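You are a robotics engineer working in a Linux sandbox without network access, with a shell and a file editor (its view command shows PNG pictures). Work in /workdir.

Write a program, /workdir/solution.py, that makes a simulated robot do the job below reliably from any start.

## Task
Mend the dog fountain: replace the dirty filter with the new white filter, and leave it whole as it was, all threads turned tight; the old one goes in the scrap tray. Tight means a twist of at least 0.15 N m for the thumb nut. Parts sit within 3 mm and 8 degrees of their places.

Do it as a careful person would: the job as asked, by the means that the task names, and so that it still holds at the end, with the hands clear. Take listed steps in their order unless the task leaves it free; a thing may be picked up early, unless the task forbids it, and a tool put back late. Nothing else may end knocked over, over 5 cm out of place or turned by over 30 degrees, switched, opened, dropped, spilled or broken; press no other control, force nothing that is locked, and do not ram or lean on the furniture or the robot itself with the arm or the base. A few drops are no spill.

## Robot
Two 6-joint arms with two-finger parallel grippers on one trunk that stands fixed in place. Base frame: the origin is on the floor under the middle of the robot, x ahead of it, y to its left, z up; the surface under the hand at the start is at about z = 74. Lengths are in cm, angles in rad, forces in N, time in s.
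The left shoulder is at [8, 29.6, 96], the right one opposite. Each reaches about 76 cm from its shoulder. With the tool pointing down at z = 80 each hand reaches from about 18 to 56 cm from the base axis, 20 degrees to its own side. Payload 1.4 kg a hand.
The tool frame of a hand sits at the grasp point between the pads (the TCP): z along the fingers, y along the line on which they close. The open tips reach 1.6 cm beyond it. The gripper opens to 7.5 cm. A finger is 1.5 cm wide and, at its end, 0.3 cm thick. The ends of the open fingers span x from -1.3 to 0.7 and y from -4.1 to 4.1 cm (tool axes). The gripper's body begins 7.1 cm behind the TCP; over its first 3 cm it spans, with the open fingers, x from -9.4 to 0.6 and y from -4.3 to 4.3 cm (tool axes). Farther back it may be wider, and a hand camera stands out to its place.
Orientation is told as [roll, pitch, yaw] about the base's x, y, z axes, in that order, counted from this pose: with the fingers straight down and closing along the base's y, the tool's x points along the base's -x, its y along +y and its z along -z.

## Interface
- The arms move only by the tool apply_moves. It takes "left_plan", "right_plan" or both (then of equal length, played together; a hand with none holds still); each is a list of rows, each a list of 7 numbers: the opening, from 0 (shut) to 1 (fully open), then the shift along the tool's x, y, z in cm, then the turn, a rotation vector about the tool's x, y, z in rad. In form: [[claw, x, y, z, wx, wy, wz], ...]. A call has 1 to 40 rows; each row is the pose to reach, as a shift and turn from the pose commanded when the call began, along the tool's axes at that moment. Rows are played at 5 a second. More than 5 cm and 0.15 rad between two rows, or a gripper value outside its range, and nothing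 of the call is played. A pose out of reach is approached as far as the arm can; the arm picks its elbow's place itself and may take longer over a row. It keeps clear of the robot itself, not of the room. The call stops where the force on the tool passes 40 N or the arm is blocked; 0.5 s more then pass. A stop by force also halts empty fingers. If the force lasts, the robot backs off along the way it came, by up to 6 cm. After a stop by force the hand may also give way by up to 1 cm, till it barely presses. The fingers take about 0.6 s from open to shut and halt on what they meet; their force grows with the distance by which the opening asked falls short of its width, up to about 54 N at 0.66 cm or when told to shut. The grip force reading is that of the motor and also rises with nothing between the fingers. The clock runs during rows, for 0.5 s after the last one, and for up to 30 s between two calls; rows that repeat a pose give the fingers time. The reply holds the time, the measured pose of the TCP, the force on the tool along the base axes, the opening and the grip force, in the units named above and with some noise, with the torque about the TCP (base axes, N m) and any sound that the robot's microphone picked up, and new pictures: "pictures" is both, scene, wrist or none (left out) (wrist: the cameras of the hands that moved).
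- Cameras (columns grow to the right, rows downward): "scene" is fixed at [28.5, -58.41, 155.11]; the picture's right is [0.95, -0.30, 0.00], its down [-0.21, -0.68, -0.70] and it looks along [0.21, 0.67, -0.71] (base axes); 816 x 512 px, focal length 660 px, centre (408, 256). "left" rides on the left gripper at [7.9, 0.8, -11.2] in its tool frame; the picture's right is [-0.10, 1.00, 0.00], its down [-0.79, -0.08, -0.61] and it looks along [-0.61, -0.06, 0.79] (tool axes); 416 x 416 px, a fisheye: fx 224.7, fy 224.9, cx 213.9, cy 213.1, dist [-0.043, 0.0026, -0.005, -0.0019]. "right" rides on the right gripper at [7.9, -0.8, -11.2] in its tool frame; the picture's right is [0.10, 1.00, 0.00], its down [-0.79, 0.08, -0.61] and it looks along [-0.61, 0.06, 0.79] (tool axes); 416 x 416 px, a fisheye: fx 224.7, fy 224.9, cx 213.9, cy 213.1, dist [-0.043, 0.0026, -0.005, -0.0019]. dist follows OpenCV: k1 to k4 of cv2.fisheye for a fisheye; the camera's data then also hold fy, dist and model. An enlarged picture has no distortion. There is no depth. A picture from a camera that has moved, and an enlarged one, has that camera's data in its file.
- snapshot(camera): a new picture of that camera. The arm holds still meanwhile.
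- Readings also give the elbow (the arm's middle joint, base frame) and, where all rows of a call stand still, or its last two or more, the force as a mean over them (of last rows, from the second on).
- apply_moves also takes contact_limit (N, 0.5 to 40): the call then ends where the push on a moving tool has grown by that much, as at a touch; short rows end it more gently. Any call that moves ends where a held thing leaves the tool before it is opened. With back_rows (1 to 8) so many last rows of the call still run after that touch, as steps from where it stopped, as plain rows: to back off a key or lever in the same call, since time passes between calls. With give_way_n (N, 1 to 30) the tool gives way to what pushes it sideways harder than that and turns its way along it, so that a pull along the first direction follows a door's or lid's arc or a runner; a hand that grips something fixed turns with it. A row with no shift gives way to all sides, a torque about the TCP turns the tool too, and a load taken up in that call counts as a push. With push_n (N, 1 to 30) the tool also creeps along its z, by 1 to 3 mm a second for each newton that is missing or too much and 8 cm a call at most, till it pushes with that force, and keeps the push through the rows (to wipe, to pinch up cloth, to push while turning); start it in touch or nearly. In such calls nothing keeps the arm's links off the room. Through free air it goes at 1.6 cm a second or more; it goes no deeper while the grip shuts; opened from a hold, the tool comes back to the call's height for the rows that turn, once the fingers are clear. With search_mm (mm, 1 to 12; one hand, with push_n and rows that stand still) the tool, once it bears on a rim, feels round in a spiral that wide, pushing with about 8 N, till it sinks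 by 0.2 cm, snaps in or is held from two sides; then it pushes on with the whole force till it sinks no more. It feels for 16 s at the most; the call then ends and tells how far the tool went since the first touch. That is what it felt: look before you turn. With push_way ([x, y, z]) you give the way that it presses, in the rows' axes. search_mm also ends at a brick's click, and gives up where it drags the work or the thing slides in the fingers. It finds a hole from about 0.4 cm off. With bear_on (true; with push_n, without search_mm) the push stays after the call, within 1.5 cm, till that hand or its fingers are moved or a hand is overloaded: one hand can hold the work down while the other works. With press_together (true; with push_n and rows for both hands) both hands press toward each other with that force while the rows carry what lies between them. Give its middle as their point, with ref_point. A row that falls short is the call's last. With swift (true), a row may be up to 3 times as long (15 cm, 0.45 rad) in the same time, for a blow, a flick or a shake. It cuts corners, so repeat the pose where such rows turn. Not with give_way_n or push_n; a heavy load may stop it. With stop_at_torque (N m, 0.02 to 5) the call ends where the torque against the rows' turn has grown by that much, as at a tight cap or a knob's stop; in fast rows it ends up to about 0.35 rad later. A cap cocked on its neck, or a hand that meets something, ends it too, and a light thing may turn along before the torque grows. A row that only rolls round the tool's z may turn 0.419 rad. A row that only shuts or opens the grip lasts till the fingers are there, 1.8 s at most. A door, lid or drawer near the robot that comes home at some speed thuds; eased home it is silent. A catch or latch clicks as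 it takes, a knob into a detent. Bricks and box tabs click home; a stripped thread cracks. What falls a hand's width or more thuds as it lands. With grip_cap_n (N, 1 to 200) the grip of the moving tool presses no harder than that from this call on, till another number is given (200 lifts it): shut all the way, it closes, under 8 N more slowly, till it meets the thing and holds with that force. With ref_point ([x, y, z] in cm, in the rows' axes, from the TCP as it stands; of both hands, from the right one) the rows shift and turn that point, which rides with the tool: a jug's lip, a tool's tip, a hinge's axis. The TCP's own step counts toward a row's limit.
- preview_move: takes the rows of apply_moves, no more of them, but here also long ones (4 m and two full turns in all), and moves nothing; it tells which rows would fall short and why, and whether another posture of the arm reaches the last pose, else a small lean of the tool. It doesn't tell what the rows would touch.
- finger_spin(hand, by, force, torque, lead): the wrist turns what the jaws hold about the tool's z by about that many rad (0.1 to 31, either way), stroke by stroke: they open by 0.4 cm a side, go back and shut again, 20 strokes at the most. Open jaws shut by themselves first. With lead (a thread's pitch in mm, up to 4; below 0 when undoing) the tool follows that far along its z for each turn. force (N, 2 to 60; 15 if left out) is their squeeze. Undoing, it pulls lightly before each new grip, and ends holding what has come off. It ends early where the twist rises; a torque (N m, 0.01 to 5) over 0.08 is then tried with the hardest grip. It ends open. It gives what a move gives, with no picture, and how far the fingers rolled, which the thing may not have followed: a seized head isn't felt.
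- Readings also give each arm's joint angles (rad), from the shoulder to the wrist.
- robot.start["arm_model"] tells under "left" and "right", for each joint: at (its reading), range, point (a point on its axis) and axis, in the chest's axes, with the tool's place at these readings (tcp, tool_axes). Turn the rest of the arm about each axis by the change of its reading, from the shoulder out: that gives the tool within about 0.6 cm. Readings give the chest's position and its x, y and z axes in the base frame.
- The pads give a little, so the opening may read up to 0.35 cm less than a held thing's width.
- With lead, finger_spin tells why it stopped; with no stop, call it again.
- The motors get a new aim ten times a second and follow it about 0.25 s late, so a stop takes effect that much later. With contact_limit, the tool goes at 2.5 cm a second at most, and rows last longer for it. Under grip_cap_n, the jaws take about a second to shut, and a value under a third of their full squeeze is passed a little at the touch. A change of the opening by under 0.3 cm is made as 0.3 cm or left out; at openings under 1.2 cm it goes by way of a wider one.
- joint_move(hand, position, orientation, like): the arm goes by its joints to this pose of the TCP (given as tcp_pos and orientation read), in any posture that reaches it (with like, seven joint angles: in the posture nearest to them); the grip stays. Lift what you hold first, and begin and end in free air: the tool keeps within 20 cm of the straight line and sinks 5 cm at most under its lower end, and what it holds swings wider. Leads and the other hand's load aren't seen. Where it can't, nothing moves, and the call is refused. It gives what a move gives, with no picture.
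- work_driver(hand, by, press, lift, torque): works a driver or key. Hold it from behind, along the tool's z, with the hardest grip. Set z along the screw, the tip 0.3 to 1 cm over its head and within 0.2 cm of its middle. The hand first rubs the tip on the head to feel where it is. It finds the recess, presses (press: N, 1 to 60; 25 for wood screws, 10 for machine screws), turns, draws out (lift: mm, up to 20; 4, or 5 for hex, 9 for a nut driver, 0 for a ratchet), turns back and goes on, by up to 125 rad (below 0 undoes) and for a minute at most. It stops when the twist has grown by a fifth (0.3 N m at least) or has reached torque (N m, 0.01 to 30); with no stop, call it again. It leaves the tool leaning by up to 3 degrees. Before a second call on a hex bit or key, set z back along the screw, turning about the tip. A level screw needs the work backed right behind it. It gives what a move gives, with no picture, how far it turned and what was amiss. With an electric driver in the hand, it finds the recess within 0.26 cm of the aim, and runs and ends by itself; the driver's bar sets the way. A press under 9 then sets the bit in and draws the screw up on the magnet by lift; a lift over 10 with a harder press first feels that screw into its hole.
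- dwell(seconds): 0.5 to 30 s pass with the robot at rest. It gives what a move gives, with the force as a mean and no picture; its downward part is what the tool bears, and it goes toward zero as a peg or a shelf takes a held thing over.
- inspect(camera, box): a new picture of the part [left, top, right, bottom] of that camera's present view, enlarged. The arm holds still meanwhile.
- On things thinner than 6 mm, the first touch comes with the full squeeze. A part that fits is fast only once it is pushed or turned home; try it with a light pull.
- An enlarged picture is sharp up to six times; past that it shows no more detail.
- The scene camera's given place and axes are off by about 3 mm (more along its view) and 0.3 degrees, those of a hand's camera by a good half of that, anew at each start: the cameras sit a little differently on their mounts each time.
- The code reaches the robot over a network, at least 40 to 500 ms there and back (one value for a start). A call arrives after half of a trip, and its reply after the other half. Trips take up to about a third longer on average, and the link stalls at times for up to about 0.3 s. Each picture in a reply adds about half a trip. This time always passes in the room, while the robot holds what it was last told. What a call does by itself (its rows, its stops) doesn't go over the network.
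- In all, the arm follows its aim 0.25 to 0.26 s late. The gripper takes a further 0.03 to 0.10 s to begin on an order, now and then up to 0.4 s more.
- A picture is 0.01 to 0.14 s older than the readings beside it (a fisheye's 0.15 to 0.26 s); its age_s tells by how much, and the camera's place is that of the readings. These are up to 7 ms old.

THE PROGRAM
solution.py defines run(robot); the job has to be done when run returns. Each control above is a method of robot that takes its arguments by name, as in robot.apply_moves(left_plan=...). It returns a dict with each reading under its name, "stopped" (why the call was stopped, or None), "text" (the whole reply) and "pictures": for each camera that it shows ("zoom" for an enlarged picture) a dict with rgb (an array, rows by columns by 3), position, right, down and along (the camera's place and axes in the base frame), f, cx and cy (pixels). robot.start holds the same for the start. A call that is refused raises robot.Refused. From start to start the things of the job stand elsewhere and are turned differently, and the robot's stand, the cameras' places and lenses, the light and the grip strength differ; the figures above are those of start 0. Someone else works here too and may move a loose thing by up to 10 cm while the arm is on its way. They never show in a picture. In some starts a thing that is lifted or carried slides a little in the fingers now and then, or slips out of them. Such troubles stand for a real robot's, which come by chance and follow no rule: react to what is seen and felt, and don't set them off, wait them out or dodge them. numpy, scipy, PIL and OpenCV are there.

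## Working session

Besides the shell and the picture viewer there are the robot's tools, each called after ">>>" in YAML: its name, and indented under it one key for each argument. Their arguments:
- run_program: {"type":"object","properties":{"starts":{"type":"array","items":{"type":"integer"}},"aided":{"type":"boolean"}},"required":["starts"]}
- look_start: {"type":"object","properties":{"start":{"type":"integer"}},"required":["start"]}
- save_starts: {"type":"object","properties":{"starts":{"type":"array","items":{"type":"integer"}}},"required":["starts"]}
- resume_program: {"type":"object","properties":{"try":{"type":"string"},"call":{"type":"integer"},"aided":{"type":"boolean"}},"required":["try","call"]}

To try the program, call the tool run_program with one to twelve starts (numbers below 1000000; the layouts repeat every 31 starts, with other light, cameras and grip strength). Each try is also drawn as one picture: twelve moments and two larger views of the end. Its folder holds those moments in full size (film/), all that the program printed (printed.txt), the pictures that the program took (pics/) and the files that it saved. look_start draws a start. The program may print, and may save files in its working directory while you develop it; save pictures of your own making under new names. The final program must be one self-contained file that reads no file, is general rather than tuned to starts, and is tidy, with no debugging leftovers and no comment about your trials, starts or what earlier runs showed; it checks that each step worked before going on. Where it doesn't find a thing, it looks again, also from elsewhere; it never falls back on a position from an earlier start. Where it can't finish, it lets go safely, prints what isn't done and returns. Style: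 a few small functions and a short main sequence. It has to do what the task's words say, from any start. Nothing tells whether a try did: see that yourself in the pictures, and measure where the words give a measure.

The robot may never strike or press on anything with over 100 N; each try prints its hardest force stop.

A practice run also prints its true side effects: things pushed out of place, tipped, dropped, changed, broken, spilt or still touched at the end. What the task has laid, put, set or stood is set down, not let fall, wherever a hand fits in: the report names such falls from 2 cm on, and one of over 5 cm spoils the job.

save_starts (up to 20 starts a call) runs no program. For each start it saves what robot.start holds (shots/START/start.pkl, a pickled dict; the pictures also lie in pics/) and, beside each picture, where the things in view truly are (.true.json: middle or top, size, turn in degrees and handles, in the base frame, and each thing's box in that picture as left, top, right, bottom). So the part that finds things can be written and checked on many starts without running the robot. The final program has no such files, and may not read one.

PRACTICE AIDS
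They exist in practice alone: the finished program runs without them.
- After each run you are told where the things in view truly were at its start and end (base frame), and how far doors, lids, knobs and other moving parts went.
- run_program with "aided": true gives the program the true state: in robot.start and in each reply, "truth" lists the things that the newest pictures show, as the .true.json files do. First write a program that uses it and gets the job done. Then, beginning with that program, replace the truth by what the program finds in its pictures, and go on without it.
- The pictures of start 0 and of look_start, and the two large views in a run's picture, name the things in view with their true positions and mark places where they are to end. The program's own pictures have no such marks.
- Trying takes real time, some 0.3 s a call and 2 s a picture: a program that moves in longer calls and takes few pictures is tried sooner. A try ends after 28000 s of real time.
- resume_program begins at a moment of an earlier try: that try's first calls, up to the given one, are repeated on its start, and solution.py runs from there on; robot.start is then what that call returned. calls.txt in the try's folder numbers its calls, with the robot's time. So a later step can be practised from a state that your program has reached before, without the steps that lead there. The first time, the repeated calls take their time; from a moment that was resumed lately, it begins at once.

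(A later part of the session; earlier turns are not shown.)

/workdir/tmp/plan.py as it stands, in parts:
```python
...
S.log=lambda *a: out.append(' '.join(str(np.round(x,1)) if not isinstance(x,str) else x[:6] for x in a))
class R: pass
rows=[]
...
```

View /workdir/tmp/m.png

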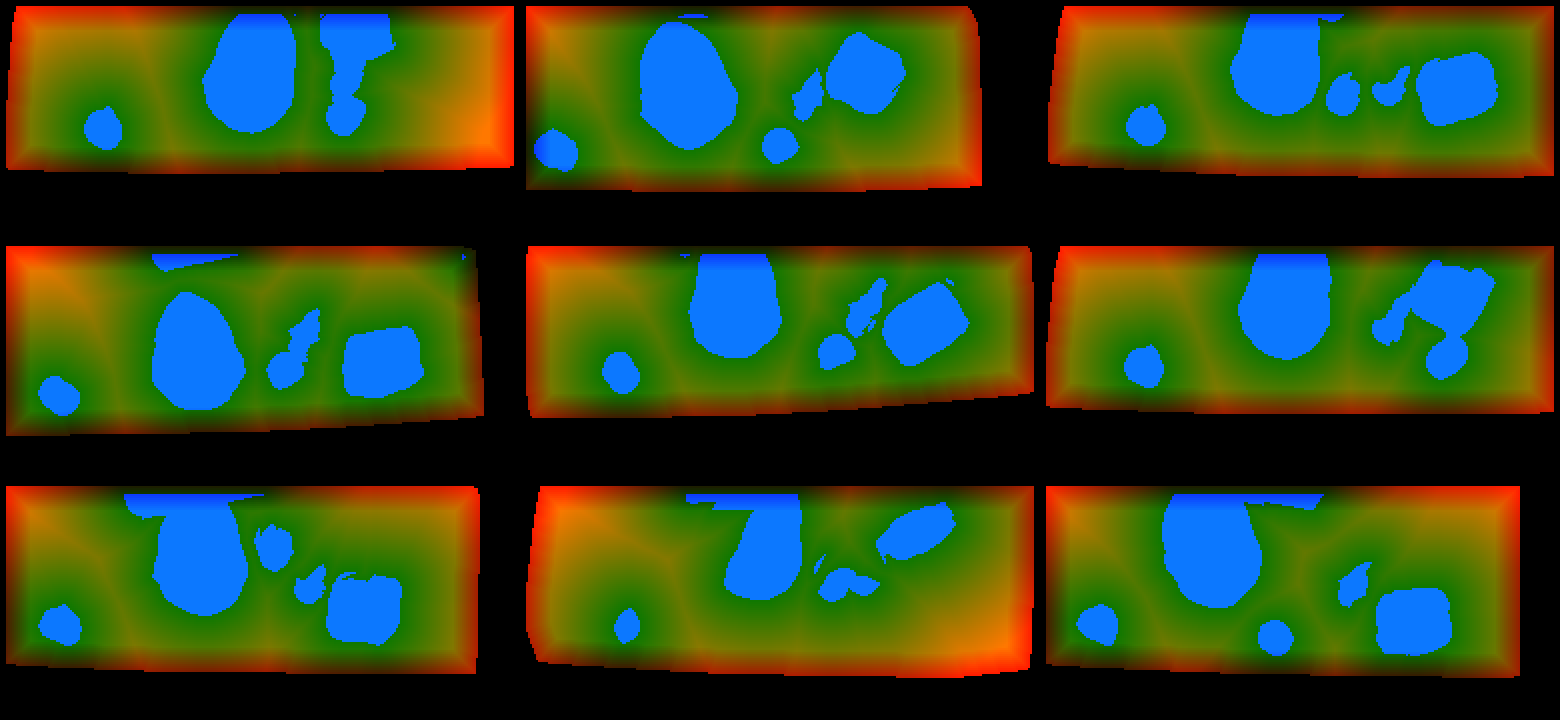

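```bash
cd /workdir/tmp && sed -i 's/^class R: pass/from builtins import print\nclass R: pass/' plan.py && sed -i "s/print(s,out\[0\].*/print(s,out[0],out[1],'|',{k[:6]:v[:2] for k,v in b.spots.items()},[o.split()[-1] for o in out[2:]])/" plan.py && python3 plan.py | sed 's/array//g'
```

```text
1 WORK [52.5 17.8 74. ] [47.5 19.5 74. ] 0.5 gap 24.0 | {'white ': ([45.5, -5. ]), 'spout': ([37.5, 35.5]), 'drinki': ([57.5, 42.5]), 'thumb ': ([ 36.5, -12. ]), 'dirty ': ([37.5,  3.5])} ['2.1', '2.1', '2.1', '2.1', '2.1', '2.1', '2.1']
5 WORK [48.8 36.9 74. ] [45. 31. 74.] 0.6 gap 15.4 | {'white ': ([38.5, 17. ]), 'spout': ([32. , 44.5]), 'drinki': ([47.5, 55.5]), 'thumb ': ([ 32.5, -10. ]), 'dirty ': ([32.5,  6. ])} ['2.0', '2.0', '2.0', '2.0', '2.0', '2.0', '2.0']
7 WORK [56.4 21.9 74. ] [48. 22. 74.] 0.5 gap 15.5 | {'white ': ([48.5,  6.5]), 'spout': ([38., 38.]), 'drinki': ([58.5, 43.5]), 'thumb ': ([35.5, -5. ]), 'dirty ': ([38.,  6.])} ['0.9', '2.1', '2.1', '0.9', '2.1', '2.2', '2.1']
14 WORK [42.9 29.7 74. ] [43.  29.5 74. ] 2.9 gap 19.0 | {'white ': ([42.5, 10.5]), 'spout': ([33. , 45.5]), 'drinki': ([51., 53.]), 'thumb ': ([32.5,  0.5]), 'dirty ': ([32.5, 14. ])} ['2.1', '1.9', '2.1', '2.1', '1.9', '2.2', '1.9']
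17 WORK [55.4 24.4 74. ] [48.5 25.  74. ] 0.5 gap 22.5 | {'white ': ([47.5,  2.5]), 'spout': ([36., 39.]), 'drinki': ([57.5, 47. ]), 'thumb ': ([37. , -2.5]), 'dirty ': ([38.5,  9. ])} ['0.8', '2.1', '2.0', '0.8', '2.1', '2.2', '2.1']
21 WORK [56.1 19.4 74. ] [48. 22. 74.] 0.5 gap 40.7 | {'white ': ([ 44.5, -19.5]), 'spout': ([38., 38.]), 'drinki': ([58.5, 43.5]), 'thumb ': ([36., -3.]), 'dirty ': ([45. ,  3.5])} ['0.9', '2.0', '2.1', '0.9', '2.0', '2.1', '2.0']
22 WORK [51.3 30.3 74. ] [48.5 28.5 74. ] 0.7 gap 18.8 | {'white ': ([56.5, 11.5]), 'spout': ([35. , 41.5]), 'drinki': ([54. , 52.5]), 'thumb ': ([35., 52.]), 'dirty ': ([37., 13.])} ['2.1', '2.1', '2.0', '2.1', '2.1', '2.0', '2.1']
27 WORK [52.2 20.1 74. ] [48. 22. 74.] 0.5 gap 19.7 | {'white ': ([46.5,  1.5]), 'spout': ([34.5, 35. ]), 'drinki': ([56. , 45.5]), 'thumb ': ([32. , 45.5]), 'dirty ': ([34.5,  9. ])} ['2.1', '2.0', '2.0', '2.1', '2.0', '2.0', '2.0']
29 WORK [53.5 37.  74. ] [49.  28.5 74. ] 0.3 gap 15.3 | {'white ': ([34.5, 23.5]), 'spout': ([35.5, 41.5]), 'drinki': ([53., 53.]), 'thumb ': ([34.5, 52. ]), 'dirty ': ([36.5,  9.5])} ['1.9', '2.0', '2.0', '1.9', '2.0', '2.0', '2.0']
```

View /workdir/tmp/m.png

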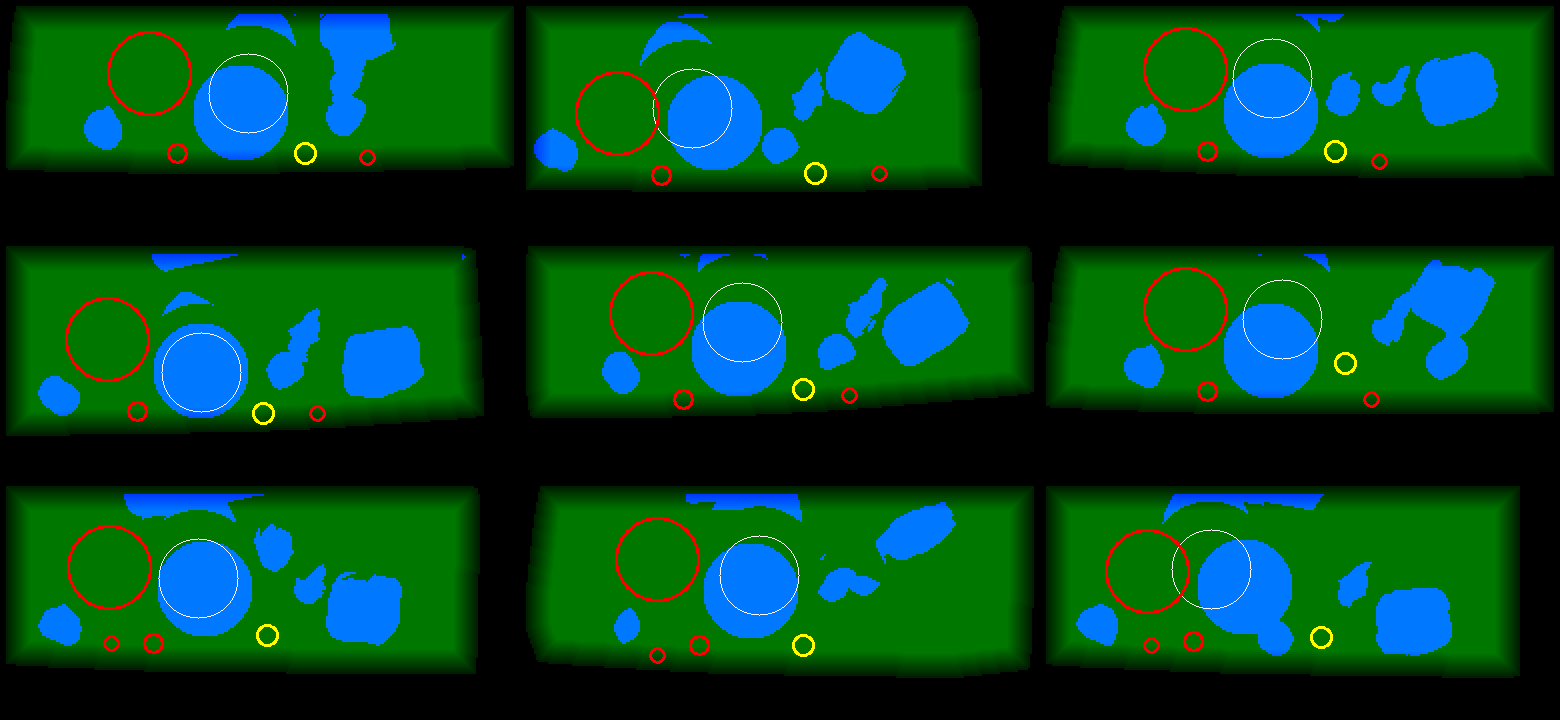

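>>> run_program:
  starts: [0,7,21]
  aided: true

```text
start 0: the program ran to its end; ended at 1464 s after 993 calls; force stops 0; side effects: none; picture: runs/024_start0/film.png
truly, at the start (base frame, cm): fountain tub middle [56.4, 17.9, 80.3], turned -123.0 degrees; white filter middle [33.4, -6.8, 75.5], turned 62.0 degrees; steel drinking tray middle [56.4, 17.9, 82.7], turned -123.0 degrees; fountain spout middle [56.4, 17.9, 86.1], turned -123.0 degrees; scrap top [48.8, -15.4, 74.4], turned -51.0 degrees; china owl middle [48.5, -1.0, 78.6], turned -79.0 degrees; scrap tray middle [48.8, -15.4, 75.5], turned -51.0 degrees; china duck middle [36.5, 56.9, 77.6], turned -86.0 degrees
truly, at the end (base frame, cm): fountain tub middle [51.6, 14.3, 80.3], turned -60.0 degrees; steel drinking tray middle [51.6, 14.3, 82.7], turned -66.0 degrees; fountain spout middle [51.6, 14.3, 86.1], turned -115.0 degrees; dirty filter middle [49.1, -15.9, 75.9], turned -172.0 degrees; scrap top [48.8, -15.4, 74.4], turned -51.0 degrees; china owl middle [48.5, -1.0, 78.6], turned -79.0 degrees; fountain leaflet middle [83.5, 22.3, 87.3], turned -86.0 degrees; scrap tray middle [48.8, -15.4, 75.5], turned -51.0 degrees
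Traceback (most recent call last):
  File "solution.py", line 1160, in run
    try: go(robot)
         ~~^^^^^^^
  File "solution.py", line 1110, in go
    attempt(bench, slide_fountain, home)
    ~~~~~~~^^^^^^^^^^^^^^^^^^^^^^^^^^^^^
  File "solution.py", line 1092, in attempt
    return step(bench, *arguments)
  File "solution.py", line 838, in slide_fountain
    raise Trouble('the fountain does not slide to its place')
<run_path>.Trouble: the fountain does not slide to its place

start 7: the program ran to its end; ended at 1399 s after 968 calls; force stops 0; side effects: none; picture: runs/024_start7/film.png
truly, at the start (base frame, cm): fountain tub middle [56.4, 21.9, 80.3], turned -97.0 degrees; white filter middle [50.7, 5.5, 75.5], turned -140.0 degrees; steel drinking tray middle [56.4, 21.9, 82.7], turned -97.0 degrees; fountain spout middle [56.4, 21.9, 86.1], turned -97.0 degrees; scrap top [53.2, -21.7, 74.4], turned -70.0 degrees; china owl middle [53.5, -6.0, 78.6], turned -79.0 degrees; scrap tray middle [53.2, -21.7, 75.5], turned -70.0 degrees; china duck middle [41.5, 51.9, 77.6], turned -86.0 degrees
truly, at the end (base frame, cm): fountain tub middle [49.9, 23.8, 80.3], turned -104.0 degrees; steel drinking tray middle [49.8, 23.9, 82.7], turned -119.0 degrees; fountain spout middle [49.9, 23.8, 86.1], turned -103.0 degrees; dirty filter middle [53.4, -21.5, 75.9], turned 168.0 degrees; scrap top [53.2, -21.8, 74.4], turned -70.0 degrees; china owl middle [53.5, -6.0, 78.6], turned -79.0 degrees; china duck middle [41.5, 51.9, 77.6], turned -86.0 degrees; fountain leaflet middle [86.2, 26.4, 87.3], turned -103.0 degrees; scrap tray middle [53.2, -21.8, 75.5], turned -70.0 degrees
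Traceback (most recent call last):
  File "solution.py", line 1160, in run
    try: go(robot)
         ~~^^^^^^^
  File "solution.py", line 1110, in go
    attempt(bench, slide_fountain, home)
    ~~~~~~~^^^^^^^^^^^^^^^^^^^^^^^^^^^^^
  File "solution.py", line 1092, in attempt
    return step(bench, *arguments)
  File "solution.py", line 838, in slide_fountain
    raise Trouble('the fountain does not slide to its place')
<run_path>.Trouble: the fountain does not slide to its place

start 21: the program ran to its end; ended at 664 s after 413 calls; force stops 2, the hardest at 40 N; side effects: pf filter old is still touched; picture: runs/024_start21/film.png
truly, at the start (base frame, cm): fountain tub middle [56.1, 19.4, 80.3], turned -59.0 degrees; white filter middle [45.6, -19.6, 75.5], turned 135.0 degrees; steel drinking tray middle [56.1, 19.4, 82.7], turned -59.0 degrees; fountain spout middle [56.1, 19.4, 86.1], turned -59.0 degrees; scrap top [61.1, -20.4, 74.4], turned -117.0 degrees; china owl middle [53.5, -6.0, 78.6], turned -79.0 degrees; china duck middle [41.5, 51.9, 77.6], turned -86.0 degrees; scrap tray middle [61.1, -20.4, 75.5], turned -117.0 degrees
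truly, at the end (base frame, cm): fountain tub middle [48.3, 21.6, 80.3], turned -50.0 degrees; white filter middle [45.6, -19.6, 75.5], turned 135.0 degrees; steel drinking tray middle [58.4, 43.8, 75.7], turned -48.0 degrees; thumb nut middle [35.0, 9.1, 74.7], turned 107.0 degrees; fountain spout middle [36.1, 35.8, 75.5], turned -37.0 degrees; dirty filter middle [60.0, -20.7, 90.3], turned -112.0 degrees; scrap top [61.1, -20.4, 74.4], turned -117.0 degrees; scrap tray middle [61.1, -20.4, 75.5], turned -117.0 degrees; china owl middle [53.5, -6.0, 78.6], turned -79.0 degrees; china duck middle [41.5, 51.9, 77.6], turned -86.0 degrees
.5, pace=1.5)
    ~~~~~~~~~^^^^^^^^^^^^^^^^^^^^^^^^^^^^^^^^^^^^^^^^^^^^^^^^^^^^^
  File "solution.py", line 513, in move
    self.glide(place, axes, pace)
    ~~~~~~~~~~^^^^^^^^^^^^^^^^^^^
  File "solution.py", line 504, in glide
    return self.play([(self.claw, start + s * (place - start), turn(s * rotvec) @ first) for s in shares])
           ~~~~~~~~~^^^^^^^^^^^^^^^^^^^^^^^^^^^^^^^^^^^^^^^^^^^^^^^^^^^^^^^^^^^^^^^^^^^^^^^^^^^^^^^^^^^^^^
  File "solution.py", line 492, in play
    raise Trouble(f'the {self.hand} hand ran into something')
<run_path>.Trouble: the right hand ran into something
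```

```bash
cd /workdir/runs/024_start0 && grep -v '^  #' log.txt | grep -v JOINTS | sed 's/array//g; s/Pose(foot=//g; s/axis=//g; s/[()]//g; s/  */ /g' | cut -c1-190 | head -90
```

```text
FOUNTAIN left [57.01 17.98 74. ] [ 0.77 -3.84 0. ] 0.97 tub [56.4, 17.9] z74.0 y-123 t0
FOUNTAIN left [56.96 17.79 74. ] [ 0.71 -3.8 0. ] 0.85 tub [56.4, 17.9] z74.0 y-123 t0
WORK [56.96 17.79 74. ] [46. 21. 74.] 0.5110106539223409
FOUNTAIN left [57. 18.07 74. ] [ 0.66 -3.82 0. ] 0.84 tub [56.4, 17.9] z74.0 y-123 t0
FOUNTAIN left [46.1 20.85 74. ] [ 0.59 -3.92 0. ] 0.88 tub [45.5, 20.6] z74.0 y-124 t0
SPOT drinking tray [51. 45. 74.] 2.0922489166259766
SPOT dirty filter [33.5 7. 74. ] 1.9500000000000002
SPOT spout [33. 34.5 74. ] 1.9999990463256836
FOUNTAIN left [46.08 20.81 74. ] [ 0.62 -3.96 0. ] 0.89 tub [45.5, 20.6] z74.0 y-124 t0
FOUNTAIN right [46.2 20.9 74. ] [-0.95 -0.55 0. ] 0.48 tub [45.5, 20.6] z74.0 y-124 t0
FOUNTAIN left [46.19 20.92 74. ] [ 0.65 -4. 0. ] 0.88 tub [45.5, 20.6] z74.0 y-124 t0
HEIGHT spout -0.09999999999999432 spout [45.5, 20.6] z84.5 y-123 t0
STAYED [46.23, 20.98, 74.1 ], [-0., 0., 1.]
LOAD spout [33.22, 34.78, 88.57], [-0.01, -0. , 1. ] [33.18, 34.66, 88.53], [-0.02, -0.01, 1. ] spout [32.7, 34.8] z88.4 y-101 t1
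SPOT drinking tray [55. 44.5 74. ] 2.0955178747419367
FOUNTAIN left [46.22 20.95 74. ] [ 0.61 -3.97 0. ] 0.88 tub [45.6, 20.7] z74.0 y-124 t0
STAYED None
LOAD drinking tray [54.94, 44.47, 88.31], [ 0., -0., 1.] [54.92, 44.43, 88.31], [ 0., -0., 1.] tray [54.3, 44.7] z88.0 y-97 t1
SPOT dirty filter [33.5 7. 74. ] 1.9500000000000002
SPOT thumb nut [35. 45. 74.] 2.186523914337158
FOUNTAIN left [46.15 20.92 74. ] [ 0.63 -3.78 0. ] 0.91 tub [45.6, 20.7] z74.0 y-124 t0
FOUNTAIN left [45.91 20.83 74. ] [-0.29 -4.42 0. ] 0.36 tub [45.6, 20.7] z74.0 y-124 t0
FOUNTAIN left [45.89 20.76 74. ] [-0.55 -4.39 0. ] 0.29 tub [45.6, 20.7] z74.0 y-124 t0
FOUNTAIN left [46.48 20.85 74. ] [ 0.57 -3.8 0. ] 0.82 tub [45.9, 20.7] z74.0 y-125 t0
FOUNTAIN left [46.53 20.92 74. ] [ 0.65 -4.03 0. ] 0.90 tub [45.9, 20.7] z74.0 y-125 t0
HEIGHT thumb nut None nut [45.9, 20.7] z81.8 y140 t0
STAYED [46.54, 20.91, 74.1 ], [-0., -0., 1.]
LOAD thumb nut [34.71, 45. , 90.04], [0.01, 0. , 1. ] [35.02, 45.08, 89.91], [-0.03, -0.01, 1. ] nut [34.0, 45.3] z89.9 y-179 t1
SPOT dirty filter [34. 7. 74.] 1.9999990463256836
FOUNTAIN left [46.5 20.94 74. ] [ 0.6 -3.89 0. ] 0.92 tub [45.9, 20.8] z74.0 y-125 t0
HEIGHT dirty filter 0.09999999999999432 old [45.9, 20.7] z77.6 y-125 t0
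STAYED [46.41, 20.79, 74.09], [ 0.01, -0. , 1. ]
LOAD dirty filter [33.9 , 7.11, 89.1 ], [0.01, 0. , 1. ] [33.65, 7.34, 89.33], [ 0.01, -0.02, 1. ] old [33.2, 6.7] z88.8 y-152 t1
PICK dirty filter [33.96 6.41 73.66] [34.05 6.4 74.01] 0.0 old [33.5, 5.9] z74.0 y-152 t0
SCRAP [ 51.78 -14.61 74. ] [ 50.4 -15.12 74. ] {'name': 'scrap', 'top': [48.8, -15.4, 74.4], 'size': [12.4, 10.4], 'yaw': -51.0}
SCRAP [ 50.4 -15.12 74. ] [ 49.69 -15.47 74. ] {'name': 'scrap', 'top': [48.8, -15.4, 74.4], 'size': [12.4, 10.4], 'yaw': -51.0}
LOAD dirty filter [ 49.52, -15.64, 89.01], [0.01, 0. , 1. ] [ 49.55, -15.42, 89.07], [-0.02, -0.01, 1. ] old [48.9, -15.8] z89.0 y-172 t1
SCRAPPED [ 49.94, -15.72, 73.74], [-0., -0., 1.] old [49.1, -15.9] z74.4 y-172 t0
FOUNTAIN left [46.51 20.94 74. ] [ 0.53 -4.01 0. ] 0.94 tub [45.9, 20.8] z74.0 y-125 t0
PICK white filter [34.04 -6.62 74.37] [34.14 -6.55 74.31] 0.0 new [33.4, -6.8] z74.0 y62 t0
FOUNTAIN left [46.52 20.96 74. ] [ 0.86 -4.01 0. ] 0.92 tub [45.9, 20.8] z74.0 y-125 t0
LOAD white filter [46.46, 21.01, 89.21], [-0. , -0.01, 1. ] [46.39, 20.98, 89.29], [-0.02, 0.01, 1. ] new [45.8, 20.9] z89.2 y102 t1
OVER 0.00 new out -0.12 side 0.08 z 13.20 tilt 1
SEAT white filter 0.06336389940907727
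FOUNTAIN left [46.49 20.93 74. ] [ 0.53 -3.94 0. ] 0.88 tub [45.9, 20.8] z74.0 y-125 t0
HEIGHT white filter 0.20000000000000284 new [45.9, 20.8] z77.6 y102 t0
FOUNTAIN left [46.52 20.96 74. ] [ 0.53 -3.95 0. ] 0.93 tub [45.9, 20.8] z74.0 y-125 t0
PICK thumb nut [35.21 45.21 73.26] [34.91 44.9 74.02] 0.0 nut [34.1, 45.1] z74.0 y-179 t0
FOUNTAIN left [46.5 20.74 74. ] [ 0.7 -4.14 0. ] 0.91 tub [45.9, 20.8] z74.0 y-125 t0
LOAD thumb nut [46.77, 20.98, 90.28], [-0.01, 0. , 1. ] [46.94, 21.01, 90.26], [-0.05, -0. , 1. ] nut [46.0, 21.2] z90.3 y142 t1
OVER 0.00 nut out -0.34 side 0.13 z 13.20 tilt 3
SEAT thumb nut -0.15400693978924362
FOUNTAIN left [46.43 20.8 74. ] [ 0.57 -3.96 0. ] 0.85 tub [45.8, 20.8] z74.0 y-125 t0
FOUNTAIN left [46.18 20.79 74. ] [-0.48 -4.51 0. ] 0.36 tub [45.8, 20.8] z74.0 y-125 t0
FOUNTAIN left [46.13 20.79 74. ] [-0.57 -4.19 0. ] 0.29 tub [45.8, 20.8] z74.0 y-125 t0
FOUNTAIN left [46.87 20.85 74. ] [ 0.33 -3.92 0. ] 0.82 tub [46.3, 20.7] z74.0 y-118 t0
FOUNTAIN left [46.92 20.99 74. ] [ 0.54 -3.89 0. ] 0.93 tub [46.3, 20.7] z74.0 y-118 t0
HEIGHT thumb nut None nut [46.3, 20.7] z80.6 y133 t0
FOUNTAIN left [46.89 20.74 74. ] [ 0.66 -4.03 0. ] 0.92 tub [46.3, 20.7] z74.0 y-118 t0
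PICK drinking tray [55.46 44.78 74.09] [55.4 44.68 74.08] 0.0 tray [54.7, 44.9] z74.0 y-97 t0
LOAD drinking tray [47.23, 20.44, 88.24], [ 0.02, -0.01, 1. ] [47.26, 20.46, 88.28], [ 0.01, -0.02, 1. ] tray [46.7, 20.4] z87.8 y-125 t1
OVER 0.00 tray out -0.10 side -0.02 z 13.00 tilt 2
SEAT drinking tray -0.01671189114757965
FOUNTAIN left [46.87 20.71 74. ] [ 0.44 -3.87 0. ] 0.82 tub [46.3, 20.7] z74.0 y-118 t0
FOUNTAIN left [46.9 20.92 74. ] [ 0.59 -3.92 0. ] 0.87 tub [46.3, 20.7] z74.0 y-118 t0
PICK spout [32.78 34.71 74.52] [32.89 34.62 74.1 ] 0.0 spout [32.5, 34.6] z74.0 y-101 t0
FOUNTAIN left [46.87 20.69 74. ] [ 0.47 -3.81 0. ] 0.82 tub [46.3, 20.7] z74.0 y-118 t0
LOAD spout [47.29, 21.19, 88.26], [ 0., -0., 1.] [47.37, 21.14, 88.22], [-0.01, -0.01, 1. ] spout [46.9, 21.1] z88.1 y-123 t1
OVER 0.00 spout out 0.00 side 0.00 z 13.20 tilt 1
SEAT spout -0.7640843578107912
FOUNTAIN left [46.89 20.7 74. ] [ 0.49 -3.75 0. ] 0.81 tub [46.3, 20.7] z74.0 y-118 t0
HEIGHT spout 0.0 spout [46.3, 20.7] z84.5 y-124 t0
FOUNTAIN left [46.9 20.71 74. ] [ 0.49 -3.76 0. ] 0.82 tub [46.3, 20.7] z74.0 y-118 t0
FOUNTAIN left [47.09 20.8 74. ] [ 0.62 -3.82 0. ] 0.83 tub [46.5, 20.7] z74.0 y-119 t0
FOUNTAIN left [47.28 20.33 74. ] [ 0.6 -3.85 0. ] 0.84 tub [46.7, 20.4] z74.0 y-117 t0
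FOUNTAIN left [47.28 20.45 74. ] [ 0.62 -3.85 0. ] 0.82 tub [46.7, 20.4] z74.0 y-117 t0
TROUBLE the fountain does not slide to its place
FOUNTAIN left [47.42 19.97 74. ] [ 0.62 -3.87 0. ] 0.80 tub [46.8, 19.9] z74.0 y-114 t0
FOUNTAIN left [47.56 19.41 74. ] [ 0.51 -3.87 0. ] 0.80 tub [47.0, 19.4] z74.0 y-111 t0
FOUNTAIN left [47.81 18.59 74. ] [ 0.5 -3.85 0. ] 0.79 tub [47.2, 18.6] z74.0 y-105 t0
FOUNTAIN left [47.75 18.61 74. ] [ 0.54 -3.8 0. ] 0.81 tub [47.2, 18.6] z74.0 y-105 t0
TROUBLE the fountain does not slide to its place
FOUNTAIN left [48.29 17.4 74. ] [ 0.55 -3.81 0. ] 0.82 tub [47.7, 17.4] z74.0 y-96 t0
FOUNTAIN left [50.31 15.31 74. ] [ 0.63 -3.76 0. ] 0.78 tub [49.7, 15.2] z74.0 y-75 t0
FOUNTAIN left [50.27 15.36 74. ] [ 0.68 -3.8 0. ] 0.77 tub [49.7, 15.2] z74.0 y-75 t0
FOUNTAIN left [51.45 14.59 74. ] [ 0.66 -3.75 0. ] 0.77 tub [50.8, 14.5] z74.0 y-65 t0
FOUNTAIN left [51.4 14.71 74. ] [ 0.69 -3.75 0. ] 0.74 tub [50.8, 14.5] z74.0 y-65 t0
TROUBLE the fountain does not slide to its place
PRINT Traceback most recent call last:
 File "solution.py", line 1160, in run
```

```bash
cd /workdir/runs/024_start0 && sed -n '/^LOAD spout.*47.29/,/TROUBLE/p' log.txt | sed 's/  */ /g' | cut -c1-170 | grep -v FOUNTAIN | head -64; grep -A22 -m1 twist_home log.txt | sed 's/  */ /g' | cut -c1-140
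```

```text
LOAD spout Pose(foot=array([47.29, 21.19, 88.26]), axis=array([ 0., -0., 1.])) Pose(foot=array([47.37, 21.14, 88.22]), axis=array([-0.01, -0.01, 1. ])) spout [46.9, 21.1]
 #793 t1201 l fit/put_on/move [46.63 20.79 90.64] [ 0.6 -23.6 -8.5] F [-0.7 -0.1 2.2] Tz -0.01 w 4.41 
 #794 t1202 l fit/put_on/move [46.63 20.79 90.47] [ 0.6 -23.5 -8.5] F [ 0.2 -0.2 2. ] Tz -0.04 w 4.41 
 #795 t1203 l fit/put_on/move [46.63 20.82 90.29] [ 0.6 -23.3 -8.4] F [-4.8 0.8 -0.2] Tz -0.06 w 4.41 
 #796 t1204 l fit/put_on/move [46.81 20.74 90.33] [ 0.5 -23.5 -8.5] F [-5.3 0.6 -0.4] Tz -0.05 w 4.41 
OVER 0.00 spout out 0.00 side 0.00 z 13.20 tilt 1
 #799 t1206 l fit/put_on/lower [46.82 20.74 90.22] [ 0.5 -23.5 -8.5] F [-0.4 1.2 0.2] Tz -0.05 w 4.41 
 #800 t1207 l fit/put_on/lower [46.85 20.73 90. ] [ 0.5 -23.5 -8.5] F [-0.8 0.1 2.4] Tz -0.02 w 4.41 
 #801 t1208 l fit/put_on/lower [46.81 20.76 89.74] [ 0.5 -23.5 -8.5] F [-0.4 -0.1 1.3] Tz -0.04 w 4.41 
 #802 t1209 l fit/put_on/lower [46.87 20.69 89.48] [ 0.5 -23.5 -8.5] F [0.7 0.1 1.8] Tz 0.0 w 4.41 
 #803 t1210 l fit/put_on/lower [46.83 20.75 89.23] [ 0.5 -23.5 -8.5] F [-0.2 0. 1.8] Tz -0.01 w 4.41 
 #804 t1211 l fit/put_on/lower [46.79 20.75 88.87] [ 0.5 -23.4 -8.5] F [-0.3 0.9 1.1] Tz -0.05 w 4.41 
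 #805 t1212 l fit/put_on/lower [46.81 20.78 88.7 ] [ 0.5 -23.4 -8.4] F [0.1 0.8 2.1] Tz 0.0 w 4.41 
 #806 t1213 l fit/put_on/lower [46.79 20.74 88.46] [ 0.5 -23.4 -8.5] F [-0.5 0.5 1.9] Tz -0.03 w 4.41 
 #807 t1214 l fit/put_on/lower [46.8 20.79 88.23] [ 0.7 -23.3 -8.4] F [-0.3 1. 2.6] Tz 0.0 w 4.41 
 #808 t1216 l fit/put_on/lower [46.8 20.75 87.98] [ 0.7 -23.3 -8.5] F [-0.6 -0.1 1.7] Tz -0.02 w 4.41 
 #809 t1216 l fit/put_on/lower [46.8 20.82 87.75] [ 0.7 -23.3 -8.4] F [0. 0.3 2.3] Tz -0.04 w 4.41 
 #810 t1218 l fit/put_on/lower [46.78 20.8 87.65] [ 0.7 -23.3 -8.4] F [ 0.5 -0.1 9.7] Tz 0.0 w 4.41 
 #811 t1218 l fit/put_on/lower [46.77 20.76 87.58] [ 0.7 -23.3 -8.5] F [-0.9 0.2 13.8] Tz -0.02 w 4.41 
 #812 t1220 l fit/put_on/lower [46.79 20.84 87.48] [ 0.7 -23.4 -8.4] F [-1.9 0.4 17. ] Tz 0.0 w 4.41 
 #813 t1221 l fit/put_on/lower [46.72 20.77 87.38] [ 0.7 -23.3 -8.5] F [-3. 1. 20.9] Tz -0.01 w 4.41 ['heard: snap']
 #814 t1222 l fit/put_on/lower [46.73 20.82 87.34] [ 0.7 -23.4 -8.4] F [-5.2 1.1 23.6] Tz 0.0 w 4.41 
 #815 t1223 l fit/put_on/lower [46.71 20.76 87.17] [ 0.7 -23.3 -8.5] F [-7.2 1.9 26.2] Tz 0.0 w 4.41 
 #816 t1224 l fit/put_on/lower [46.67 20.82 86.93] [ 0.7 -23.1 -8.4] F [-5.9 1.9 27.4] Tz 0.04 w 4.41 
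 #817 t1225 l fit/put_on/lower [46.65 20.81 86.83] [ 0.7 -23. -8.4] F [-8. 0.7 29.7] Tz 0.02 w 4.41 
SEAT spout -0.7640843578107912
 #818 t1226 l fit/put_on/release [46.67 20.86 86.89] [ 0.7 -23. -8.3] F [-6.4 1.8 27.4] Tz 0.02 w 4.41 
 #819 t1227 l release/open_for/set_claw [47.07 20.7 85.87] [ 0.7 -23.7 -8.4] F [-2.3 -0.7 1.1] Tz 0.0 w 6.01 
 #820 t1229 l release/lift/move [47.36 20.55 91.36] [ 0.7 -24. -8.6] F [ 0.5 0.5 -2.3] Tz 0.0 w 6.01 
 #821 t1230 l hover/travel/move [46.52 20.73 91.37] [ 0.6 -24.2 -8.6] F [ 5.5 -1.5 0.9] Tz -0.01 w 6.01 
HEIGHT spout 0.0 spout [46.3, 20.7] z84.5 y-124 t0
 #826 t1234 l hover/travel/move [46.55 20.72 91.37] [ 0.6 -24.3 -8.6] F [ 5.2 -0.8 0. ] Tz -0.01 w 6.01 
 #829 t1236 l slide_fountain/open_for/set_claw [46.55 20.72 91.38] [ 0.6 -24.3 -8.6] F [ 4.7 -0.1 -0.2] Tz -0.01 w 6.01 
 #830 t1237 l slide_fountain/grip/move [46.58 20.74 89.46] [ 0.6 -24.7 -8.4] F [0. 0.1 1.7] Tz -0.02 w 6.01 
 #831 t1238 l slide_fountain/grip/move [46.66 20.72 89.24] [ 0.6 -24.6 -8.4] F [-3.7 0. 0.2] Tz 0.0 w 6.01 
 #832 t1239 l slide_fountain/grip/lower [46.84 20.69 88.79] [ 0.6 -24.7 -8.4] F [0. 0.3 2.3] Tz -0.01 w 6.01 
 #833 t1240 l slide_fountain/grip/lower [46.94 20.7 88.31] [ 0.6 -24.7 -8.4] F [-0.4 -0.3 1.5] Tz 0.01 w 6.01 
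 #834 t1241 l slide_fountain/grip/lower [46.91 20.74 87.79] [ 0.6 -24.7 -8.4] F [ 0.6 -0.1 1.6] Tz -0.01 w 6.01 
 #835 t1242 l slide_fountain/grip/lower [46.85 20.76 87.57] [ 0.6 -24.7 -8.4] F [0. 0.4 1.8] Tz -0.05 w 6.01 
 #836 t1244 l slide_fountain/grip/set_claw [46.89 20.91 87.55] [ 0.8 -24.7 -8.4] F [ 1.7 -0.4 4.4] Tz 0.04 w 4.41 
 #837 t1250 l slide_fountain [49.17 20.41 88.52] [ 2.1 -5.4 -8.6] F [-21.2 3.7 24.8] Tz 0.06 w 4.39 
 #838 t1252 l slide_fountain [47.2 20.93 87.55] [ 0.9 -20.7 -8.4] F [-0.4 -1.6 8.8] Tz 0.02 w 4.39 
 #839 t1253 l slide_fountain/release [47.21 20.93 87.58] [ 0.8 -20.8 -8.4] F [-0.8 -1.1 7.1] Tz 0.07 w 4.39 
 #840 t1255 l release/open_for/set_claw [47.11 20.91 87.59] [ 0.9 -20.6 -8.4] F [ 1.1 -0.3 -0.4] Tz 0.0 w 6.0 ["left hand out of reach, approached as far as the arm can: 
 JOINTS [0.23 0.51 0. 1.59 0.75 1.61 0.07] ["left joints allow a turn about the tool's z of: [2.094, -1.92]"]
 #841 t1257 l release/lift/move [49.06 20.54 91.32] [ 0.9 -20.6 -8.4] F [ 0.1 -0.9 -3.2] Tz -0.02 w 6.0 
 #842 t1258 l release/lift/move [47.57 20.83 91.52] [ 1. -19.9 -8.5] F [ 6.2 -1.6 0.8] Tz -0.01 w 6.0 
 #843 t1259 l hover/travel/move [47.87 20.54 91.61] [ 0.3 -24.3 -12.3] F [ 6.3 -2.2 1. ] Tz 0.07 w 6.0 
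 #846 t1261 l slide_fountain/open_for/set_claw [47.91 20.52 91.63] [ 0.4 -24.4 -12.5] F [ 5.6 -1.5 0.6] Tz 0.12 w 6.0 
 #847 t1263 l slide_fountain/grip/move [46.77 21. 89.34] [ 0.4 -24.3 -12.5] F [ 5.4 -1.2 -0.2] Tz 0.05 w 6.0 
 #848 t1264 l slide_fountain/grip/move [46.81 20.87 89.35] [ 0.1 -24.4 -12.3] F [-1.9 0.3 -1.6] Tz 0.06 w 6.0 
 #849 t1265 l slide_fountain/grip/move [47.04 20.87 89.39] [ 0.1 -24.6 -12.3] F [-5.2 0.9 -1.8] Tz 0.06 w 6.0 
 #850 t1266 l slide_fountain/grip/lower [47.18 20.8 89.08] [ 0.1 -24.9 -12.5] F [-0.6 0.8 2. ] Tz 0.02 w 6.0 
 #851 t1267 l slide_fountain/grip/lower [47.13 20.78 88.52] [ 0.1 -24.8 -12.5] F [-0.6 0.3 2. ] Tz 0.0 w 6.0 
 #852 t1268 l slide_fountain/grip/lower [47.11 20.77 88.08] [ 0.1 -24.9 -12.5] F [-0.5 -0.6 2.4] Tz 0.05 w 6.0 
 #853 t1269 l slide_fountain/grip/lower [47.08 20.83 87.48] [ 0.1 -24.7 -12.3] F [-2. -0.4 0.9] Tz 0.04 w 6.0 
 #854 t1270 l slide_fountain/grip/set_claw [47.12 20.75 87.49] [ 0.1 -24.6 -12.5] F [-5.9 1.5 -0.1] Tz -0.02 w 4.39 
 #855 t1277 l slide_fountain [49.68 19.59 88.64] [ 0.8 -7.2 -12.3] F [-19.9 4.7 28.1] Tz 0.04 w 4.39 
 #856 t1279 l slide_fountain [47.36 20.27 87.5 ] [ 0.5 -19.9 -12.7] F [-0.5 2.1 11.3] Tz -0.01 w 4.39 
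 #857 t1280 l slide_fountain/release [47.39 20.26 87.53] [ 0.5 -20. -12.7] F [-7. 2.4 5.6] Tz -0.03 w 4.39 
 #858 t1282 l release/open_for/set_claw [47.28 20.42 87.55] [ 0.6 -19.7 -12.7] F [-0.1 -0.3 0.2] Tz -0.02 w 6.0 ["left hand out of reach, approached as far as the arm can
 JOINTS [0.23 0.53 0. 1.55 0.78 1.57 0.01] ["left joints allow a turn about the tool's z of: [2.094, -2.094]"]
 #859 t1283 l release/lift/move [49.6 19.7 91.35] [ 0.7 -19.8 -12.9] F [ 0.2 0.7 -2.8] Tz 0.0 w 6.0 
 #860 t1284 l release/lift/move [47.68 20.13 91.43] [ 0.6 -19. -12.9] F [ 6.8 -0.4 1. ] Tz -0.03 w 6.0 
 #658 t1019 l twist_home/grip_nut/set_claw [45.86 20.89 82.29] [ 0.6 1.4 -81.3] F [ 1.2 0.2 -0.6] Tz -0.03 w 6.5 
 #659 t1020 l twist_home/grip_nut/roll [45.65 21. 81.98] [0.6 0.4 7.7] F [ 6.8 -0.9 -0.8] Tz -0.01 w 6.5 
 #660 t1022 l twist_home/grip_nut/set_claw [45.74 20.79 82.01] [0.2 0.3 8.7] F [-7.6 1.9 0.6] Tz -0.04 w 3.4 
 #661 t1023 l twist_home/grip_nut/roll [45.75 20.7 81.95] [0.2 0.3 8.6] F [-1.7 0.6 0.2] Tz -0.04 w 3.4 
 #662 t1024 l tighten_nut/twist_home/lower [45.77 20.69 81.91] [0.1 0.3 8.7] F [-0.2 0. 2. ] Tz 0.0 w 3.4 
 #663 t1025 l tighten_nut/twist_home/lower [45.77 20.71 81.82] [-0.1 0.4 8.7] F [ 5.8 -0.7 9.4] Tz -0.02 w 3.4 
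 #664 t1026 l tighten_nut/twist_home/lower [45.75 20.69 81.78] [-0.1 0.3 8.7] F [ 6.8 -1. 12.7] Tz 0.0 w 3.4 
 #665 t1027 l tighten_nut/twist_home/lower [45.72 20.67 81.75] [-0.1 0.3 8.7] F [ 5.9 -0.4 15. ] Tz 0.03 w 3.4 
 #666 t1028 l tighten_nut/twist_home/lower [45.72 20.71 81.71] [-0.1 0.2 8.8] F [ 5.6 -0.4 19.6] Tz 0.0 w 3.4 
 #667 t1030 l tighten_nut/twist_home/roll [45.69 20.64 81.7 ] [-0.1 0.1 8.5] F [ 5. -0.2 18.1] Tz 0.3 w 3.4 
 #668 t1031 l tighten_nut/twist_home/roll [45.69 20.63 81.7 ] [-0.2 0.1 8.1] F [ 5.1 -0.2 18.9] Tz 0.6 w 3.4 
 #669 t1032 l fit/tighten_nut/twist_home [45.85 20.75 82.06] [-0.1 -0.3 5. ] F [-7.1 1.5 0.4] Tz 0.05 w 3.4 
 #670 t1033 l tighten_nut/leave_nut/set_claw [45.9 20.79 82.33] [-0.1 -0.2 4.9] F [-2.7 0.9 -1. ] Tz 0.01 w 6.51 
 #671 t1034 l tighten_nut/leave_nut/roll [45.94 20.73 82.34] [ 0.1 -0.3 -7.4] F [-6.9 0.8 0.1] Tz 0.0 w 6.51 
 #672 t1035 l tighten_nut/leave_nut/move [45.82 20.78 83.34] [ 0.2 0.4 -7.7] F [ 1. 0.1 -2.8] Tz 0.05 w 6.51 
 #673 t1037 l tighten_nut/leave_nut/move [45.57 20.86 83.46] [ -0.1 -24. -8.1] F [ 5.7 -1.4 -0.7] Tz 0.03 w 6.51 
 #674 t1040 l travel/lift/move [45.92 20.68 91.2 ] [ -0.1 -24.9 -8.2] F [ 0.4 0.7 -3.1] Tz -0.01 w 6.51 
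 #675 t1041 l hover/travel/move [45.91 20.68 91.22] [ -0.1 -24.9 -8.2] F [ 0.2 0.4 -2.7] Tz 0.0 w 6.51 
FOUNTAIN left [46.87 20.85 74. ] [ 0.33 -3.92 0. ] 0.82 tub [46.3, 20.7] z74.0 y-118 t0
 #678 t1043 l hover/travel/move [46.46 21.06 91.52] [ 0.6 -24.6 -7.9] F [-5. 0.6 -0.7] Tz 0.03 w 6.51 
FOUNTAIN left [46.92 20.99 74. ] [ 0.54 -3.89 0. ] 0.93 tub [46.3, 20.7] z74.0 y-118 t0
HEIGHT thumb nut None nut [46.3, 20.7] z80.6 y133 t0
 #683 t1047 l survey/look_from/set_claw [46.4 21.03 91.53] [ 0.9 -24.6 -8.1] F [0.5 1. 0.2] Tz 0.05 w 7.5 
```

```bash
cd /workdir/runs && for s in 0 7 21; do grep -B5 -A1 -m1 'heard: pop' 024_start$s/log.txt | sed 's/  */ /g' | cut -c1-130; grep -m1 -B1 -A1 'l [a-z_/]*slide_fountain \[' 024_start$s/log.txt | sed 's/  */ /g' | cut -c1-140; echo; done; grep -E '^(TROUBLE|SCRAP|PICK|SPOT|OVER|SEAT|HEIGHT)' 024_start7/log.txt | cut -c1-130 | sed 's/  */ /g'; tail -22 024_start21/log.txt | head -14 | sed 's/  */ /g' | cut -c1-260
```

```text
 #88 t133 l take_off/grip/lower [46.25 20.96 88.27] [ 0.3 -24.9 -12.5] F [-0.4 -0.3 2.4] Tz 0.03 w 5.98 
 #89 t134 l take_off/grip/lower [46.19 20.9 87.82] [ 0.3 -24.9 -12.5] F [0.9 0. 1.8] Tz 0.03 w 5.98 
 #90 t135 l take_off/grip/lower [46.2 20.9 87.55] [ 0.3 -25. -12.5] F [-1.3 -0.3 1.4] Tz 0.05 w 5.98 
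 #91 t137 l take_off/grip/set_claw [46.19 20.84 87.52] [ -0. -24.9 -12.5] F [-5.2 1.3 0.8] Tz 0.02 w 4.39 
 #92 t138 l remove/take_off [46.21 20.82 87.56] [ -0. -24.9 -12.5] F [-6.2 1.2 -4.2] Tz 0.04 w 4.39 
 #93 t139 l remove/take_off [46.25 20.8 87.78] [ -0. -24.6 -12.6] F [-3.5 0.1 -2.3] Tz 0.04 w 4.39 ['heard: pop']
 #94 t140 l remove/take_off [46.3 20.8 88. ] [ -0. -24.6 -12.6] F [ 0.5 -0.8 -2.3] Tz 0.02 w 4.39 
 #37 t58 l slide_fountain/grip/set_claw [57.03 17.99 87.48] [ 0.2 -24.9 -13. ] F [-4.5 1.5 3. ] Tz -0.02 w 4.39 
 #38 t65 l bring_fountain_near/slide_fountain [46.21 20.87 87.52] [ 0.1 -27.4 -13.4] F [ 7.8 -3.1 -1.2] Tz -0.04 w 4.38 
 #39 t66 l bring_fountain_near/slide_fountain [46.14 20.78 87.51] [ 0.1 -25. -13.6] F [-6. 1.8 -0.4] Tz -0.08 w 4.38 

 #91 t131 l take_off/grip/lower [48.33 23.57 88.24] [ 0.2 -24.8 -8.5] F [-0.4 0. 1.6] Tz 0.05 w 6.0 
 #92 t132 l take_off/grip/lower [48.36 23.57 87.79] [ 0.2 -24.9 -8.5] F [-0.1 -0.6 2.8] Tz 0.04 w 6.0 
 #93 t133 l take_off/grip/lower [48.32 23.59 87.53] [ 0.2 -24.9 -8.4] F [ 0.4 -0.3 1.5] Tz 0.07 w 6.0 
 #94 t135 l take_off/grip/set_claw [48.34 23.54 87.51] [ -0.2 -24.9 -8.3] F [-3.4 0.4 1.1] Tz 0.04 w 4.4 
 #95 t136 l remove/take_off [48.35 23.53 87.55] [ -0.2 -24.8 -8.3] F [-4.9 0.3 -3. ] Tz 0.06 w 4.4 
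 #96 t137 l remove/take_off [48.4 23.5 87.79] [ -0.1 -24.6 -8.3] F [-2.5 0.8 -2.5] Tz -0.03 w 4.4 ['heard: pop']
 #97 t138 l remove/take_off [48.41 23.53 88.02] [ -0.1 -24.6 -8.3] F [ 1. -1.4 -2.9] Tz -0.01 w 4.4 
 #38 t58 l slide_fountain/grip/set_claw [56.95 21.88 87.35] [ -0. -24.7 -8.5] F [-10. -0.1 0.8] Tz 0.05 w 4.4 
 #39 t64 l bring_fountain_near/slide_fountain [48.35 23.47 87.42] [ -0.1 -26.7 -8.7] F [ 6.8 -2.3 -4.3] Tz 0.01 w 4.4 
 #40 t65 l bring_fountain_near/slide_fountain [48.28 23.45 87.31] [ -0. -25. -8.9] F [-5.9 -1.3 -2. ] Tz 0.03 w 4.4 

 #86 t135 l take_off/grip/lower [48.67 21.55 88.32] [ 0.2 -24.9 -10.6] F [-0.4 -0.8 2.6] Tz 0.07 w 5.98 
 #87 t136 l take_off/grip/lower [48.66 21.52 87.82] [ 0.2 -24.9 -10.6] F [-1.4 -0.2 1.9] Tz 0.07 w 5.98 
 #88 t137 l take_off/grip/lower [48.68 21.58 87.51] [ 0.2 -25. -10.6] F [ 0.1 -0.9 1.7] Tz 0.03 w 5.98 
 #89 t138 l take_off/grip/set_claw [48.69 21.47 87.43] [ 0.1 -24.8 -10.6] F [-5.1 1.3 1.5] Tz 0.07 w 4.37 
 #90 t140 l remove/take_off [48.69 21.45 87.51] [ 0.1 -24.8 -10.8] F [-6.4 1.5 -4.8] Tz 0.08 w 4.37 
 #91 t141 l remove/take_off [48.74 21.47 87.74] [ 0.1 -24.6 -10.6] F [-1.1 0.7 -1.7] Tz 0.07 w 4.37 ['heard: pop']
 #92 t142 l remove/take_off [48.78 21.5 87.99] [ 0.1 -24.6 -10.6] F [ 4.5 -1.1 -1.1] Tz 0.05 w 4.37 
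 #34 t57 l slide_fountain/grip/set_claw [56.66 19.18 87.54] [ -0. -24.8 -11.6] F [-4.6 0.8 1.5] Tz -0.01 w 4.4 
 #35 t63 l bring_fountain_near/slide_fountain [48.72 21.51 87.68] [ -0.2 -27.5 -11.4] F [ 8.4 -3. -2.7] Tz 0.08 w 4.4 
 #36 t64 l bring_fountain_near/slide_fountain [48.63 21.53 87.55] [ -0.2 -25.1 -11.5] F [-5.7 0. -2.2] Tz 0.07 w 4.4 

SPOT drinking tray [58.5 44.5 74. ] 0.49379825592041016
SPOT dirty filter [40. 6.5 74. ] 2.0906991958618164
SPOT spout [37. 38.5 74. ] 1.9999990463256836
HEIGHT spout -0.09999999999999432 spout [47.7, 23.5] z84.5 y-98 t0
SPOT drinking tray [59. 45. 74.] 0.15913918789744486
SPOT dirty filter [36. 9.5 74. ] 1.9999990463256836
SPOT thumb nut [35. -3. 74.] 2.0498313903808594
HEIGHT thumb nut None nut [48.0, 23.3] z81.8 y96 t0
SPOT dirty filter [35. 10.5 74. ] 1.4500000000000002
HEIGHT dirty filter 0.09999999999999432 old [48.1, 23.3] z77.6 y-77 t0
PICK dirty filter [35.6 10.8 73.45] [35.73 10.72 74.03] -0.2617993877991494 old [35.0, 10.6] z74.0 y-103 t0
SCRAP [ 52.89 -23.3 74. ] [ 53.79 -22.09 74. ] {'name': 'scrap', 'top': [53.2, -21.7, 74.4], 'size': [12.4, 10.4], 'yaw': -70
SCRAP [ 53.79 -22.09 74. ] [ 53.75 -21.9 74. ] {'name': 'scrap', 'top': [53.2, -21.7, 74.4], 'size': [12.4, 10.4], 'yaw': -70
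SCRAPPED Pose(foot=array([ 54.21, -21.81, 73.71]), axis=array([0., 0., 1.])) old [53.4, -21.5] z74.4 y168 t0
PICK white filter [51.44 4.85 73.96] [51.34 5.23 74.15] 0.2617993877991494 new [50.7, 5.5] z74.0 y-140 t0
OVER 0.00 new out -0.11 side 0.08 z 13.20 tilt 1
SEAT white filter 0.008969076511712526
HEIGHT white filter 0.09999999999999432 new [48.1, 23.4] z77.6 y-134 t0
PICK thumb nut [35.08 -3.12 73.64] [34.91 -2.8 74.34] 0.0 nut [34.5, -2.1] z74.0 y60 t0
OVER 0.00 nut out -0.31 side 0.05 z 13.30 tilt 3
SEAT thumb nut -0.13331761549884202
HEIGHT thumb nut None nut [48.4, 23.5] z80.6 y67 t0
PICK drinking tray [59.23 45.25 74.17] [59.23 45.22 74.24] 0.0 tray [58.8, 44.9] z74.0 y-88 t0
OVER 0.00 tray out -0.03 side 0.20 z 12.60 tilt 2
SEAT drinking tray 0.24283500768420652
PICK spout [37.1 38.65 74.16] [36.97 38.64 74.06] 0.0 spout [36.8, 38.2] z74.0 y-73 t0
OVER 0.00 spout out 0.00 side 0.00 z 13.20 tilt 1
SEAT spout -0.39350027581858527
HEIGHT spout 0.0 spout [48.4, 23.5] z84.5 y-99 t0
TROUBLE the fountain does not slide to its place
TROUBLE the fountain does not slide to its place
TROUBLE the fountain does not slide to its place
 #404 t646 r pick/grip/set_claw [37.66 -1.01 75.34] [ 0. -25. 27.7] F [-1.4 -1.3 2.2] Tz 0.01 w 4.87 
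 #405 t650 r pick/lift/move [37.72 -1.02 91.23] [ 0. -24.9 27.7] F [ 1.3 -0.4 -3.6] Tz 0.06 w 4.87 
 #406 t655 r scrap_old_filter/travel/move [ 63.24 -22.06 92.46] [ -0.3 -27.9 7.5] F [-6.3 -0.5 -1.2] Tz -0.01 w 4.8 
SCRAP [ 61.18 -22.36 74. ] [ 62.39 -20.33 74. ] {'name': 'scrap', 'top': [61.1, -20.4, 74.4], 'size': [12.4, 10.4], 'yaw': -117.0}
 #409 t658 r scrap_old_filter/travel/move [ 63.99 -20.16 91.93] [ 0. -29.3 9.1] F [ 4.8 0.2 -0.1] Tz -0.03 w 4.8 
SCRAP [ 62.39 -20.33 74. ] [ 62.76 -19.69 74. ] {'name': 'scrap', 'top': [61.1, -20.4, 74.4], 'size': [12.4, 10.4], 'yaw': -117.0}
 #412 t662 r put/travel/move [ 62.3 -19.99 89.49] [ -0.6 -24.1 -1.8] F [ 1.6 -0.9 -3.1] Tz 0.01 w 4.8 stopped in row 5 (right hand): the force on the tool passed its limit at 40 N (the readings are from after the stop); the commanded pose is now the me ["right
 JOINTS [0.18 1.12 0. 0.4 1.16 1.64 0.21] ["right joints allow a turn about the tool's z of: [1.745, -2.269]"]
TROUBLE the right hand ran into something
 #413 t664 r travel/lift/move [ 61.47 -20.13 90.22] [ -0.7 -23. -1.8] F [ 3.3 0.9 -0.5] Tz 0.02 w 4.8 stopped in row 4 (right hand): the force on the tool passed its limit at 40 N (the readings are from after the stop); the commanded pose is now the me 
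PRINT .5, pace=1.5)
 ~~~~~~~~~^^^^^^^^^^^^^^^^^^^^^^^^^^^^^^^^^^^^^^^^^^^^^^^^^^^^^
 File "solution.py", line 513, in move
 self.glide(place, axes, pace)
```

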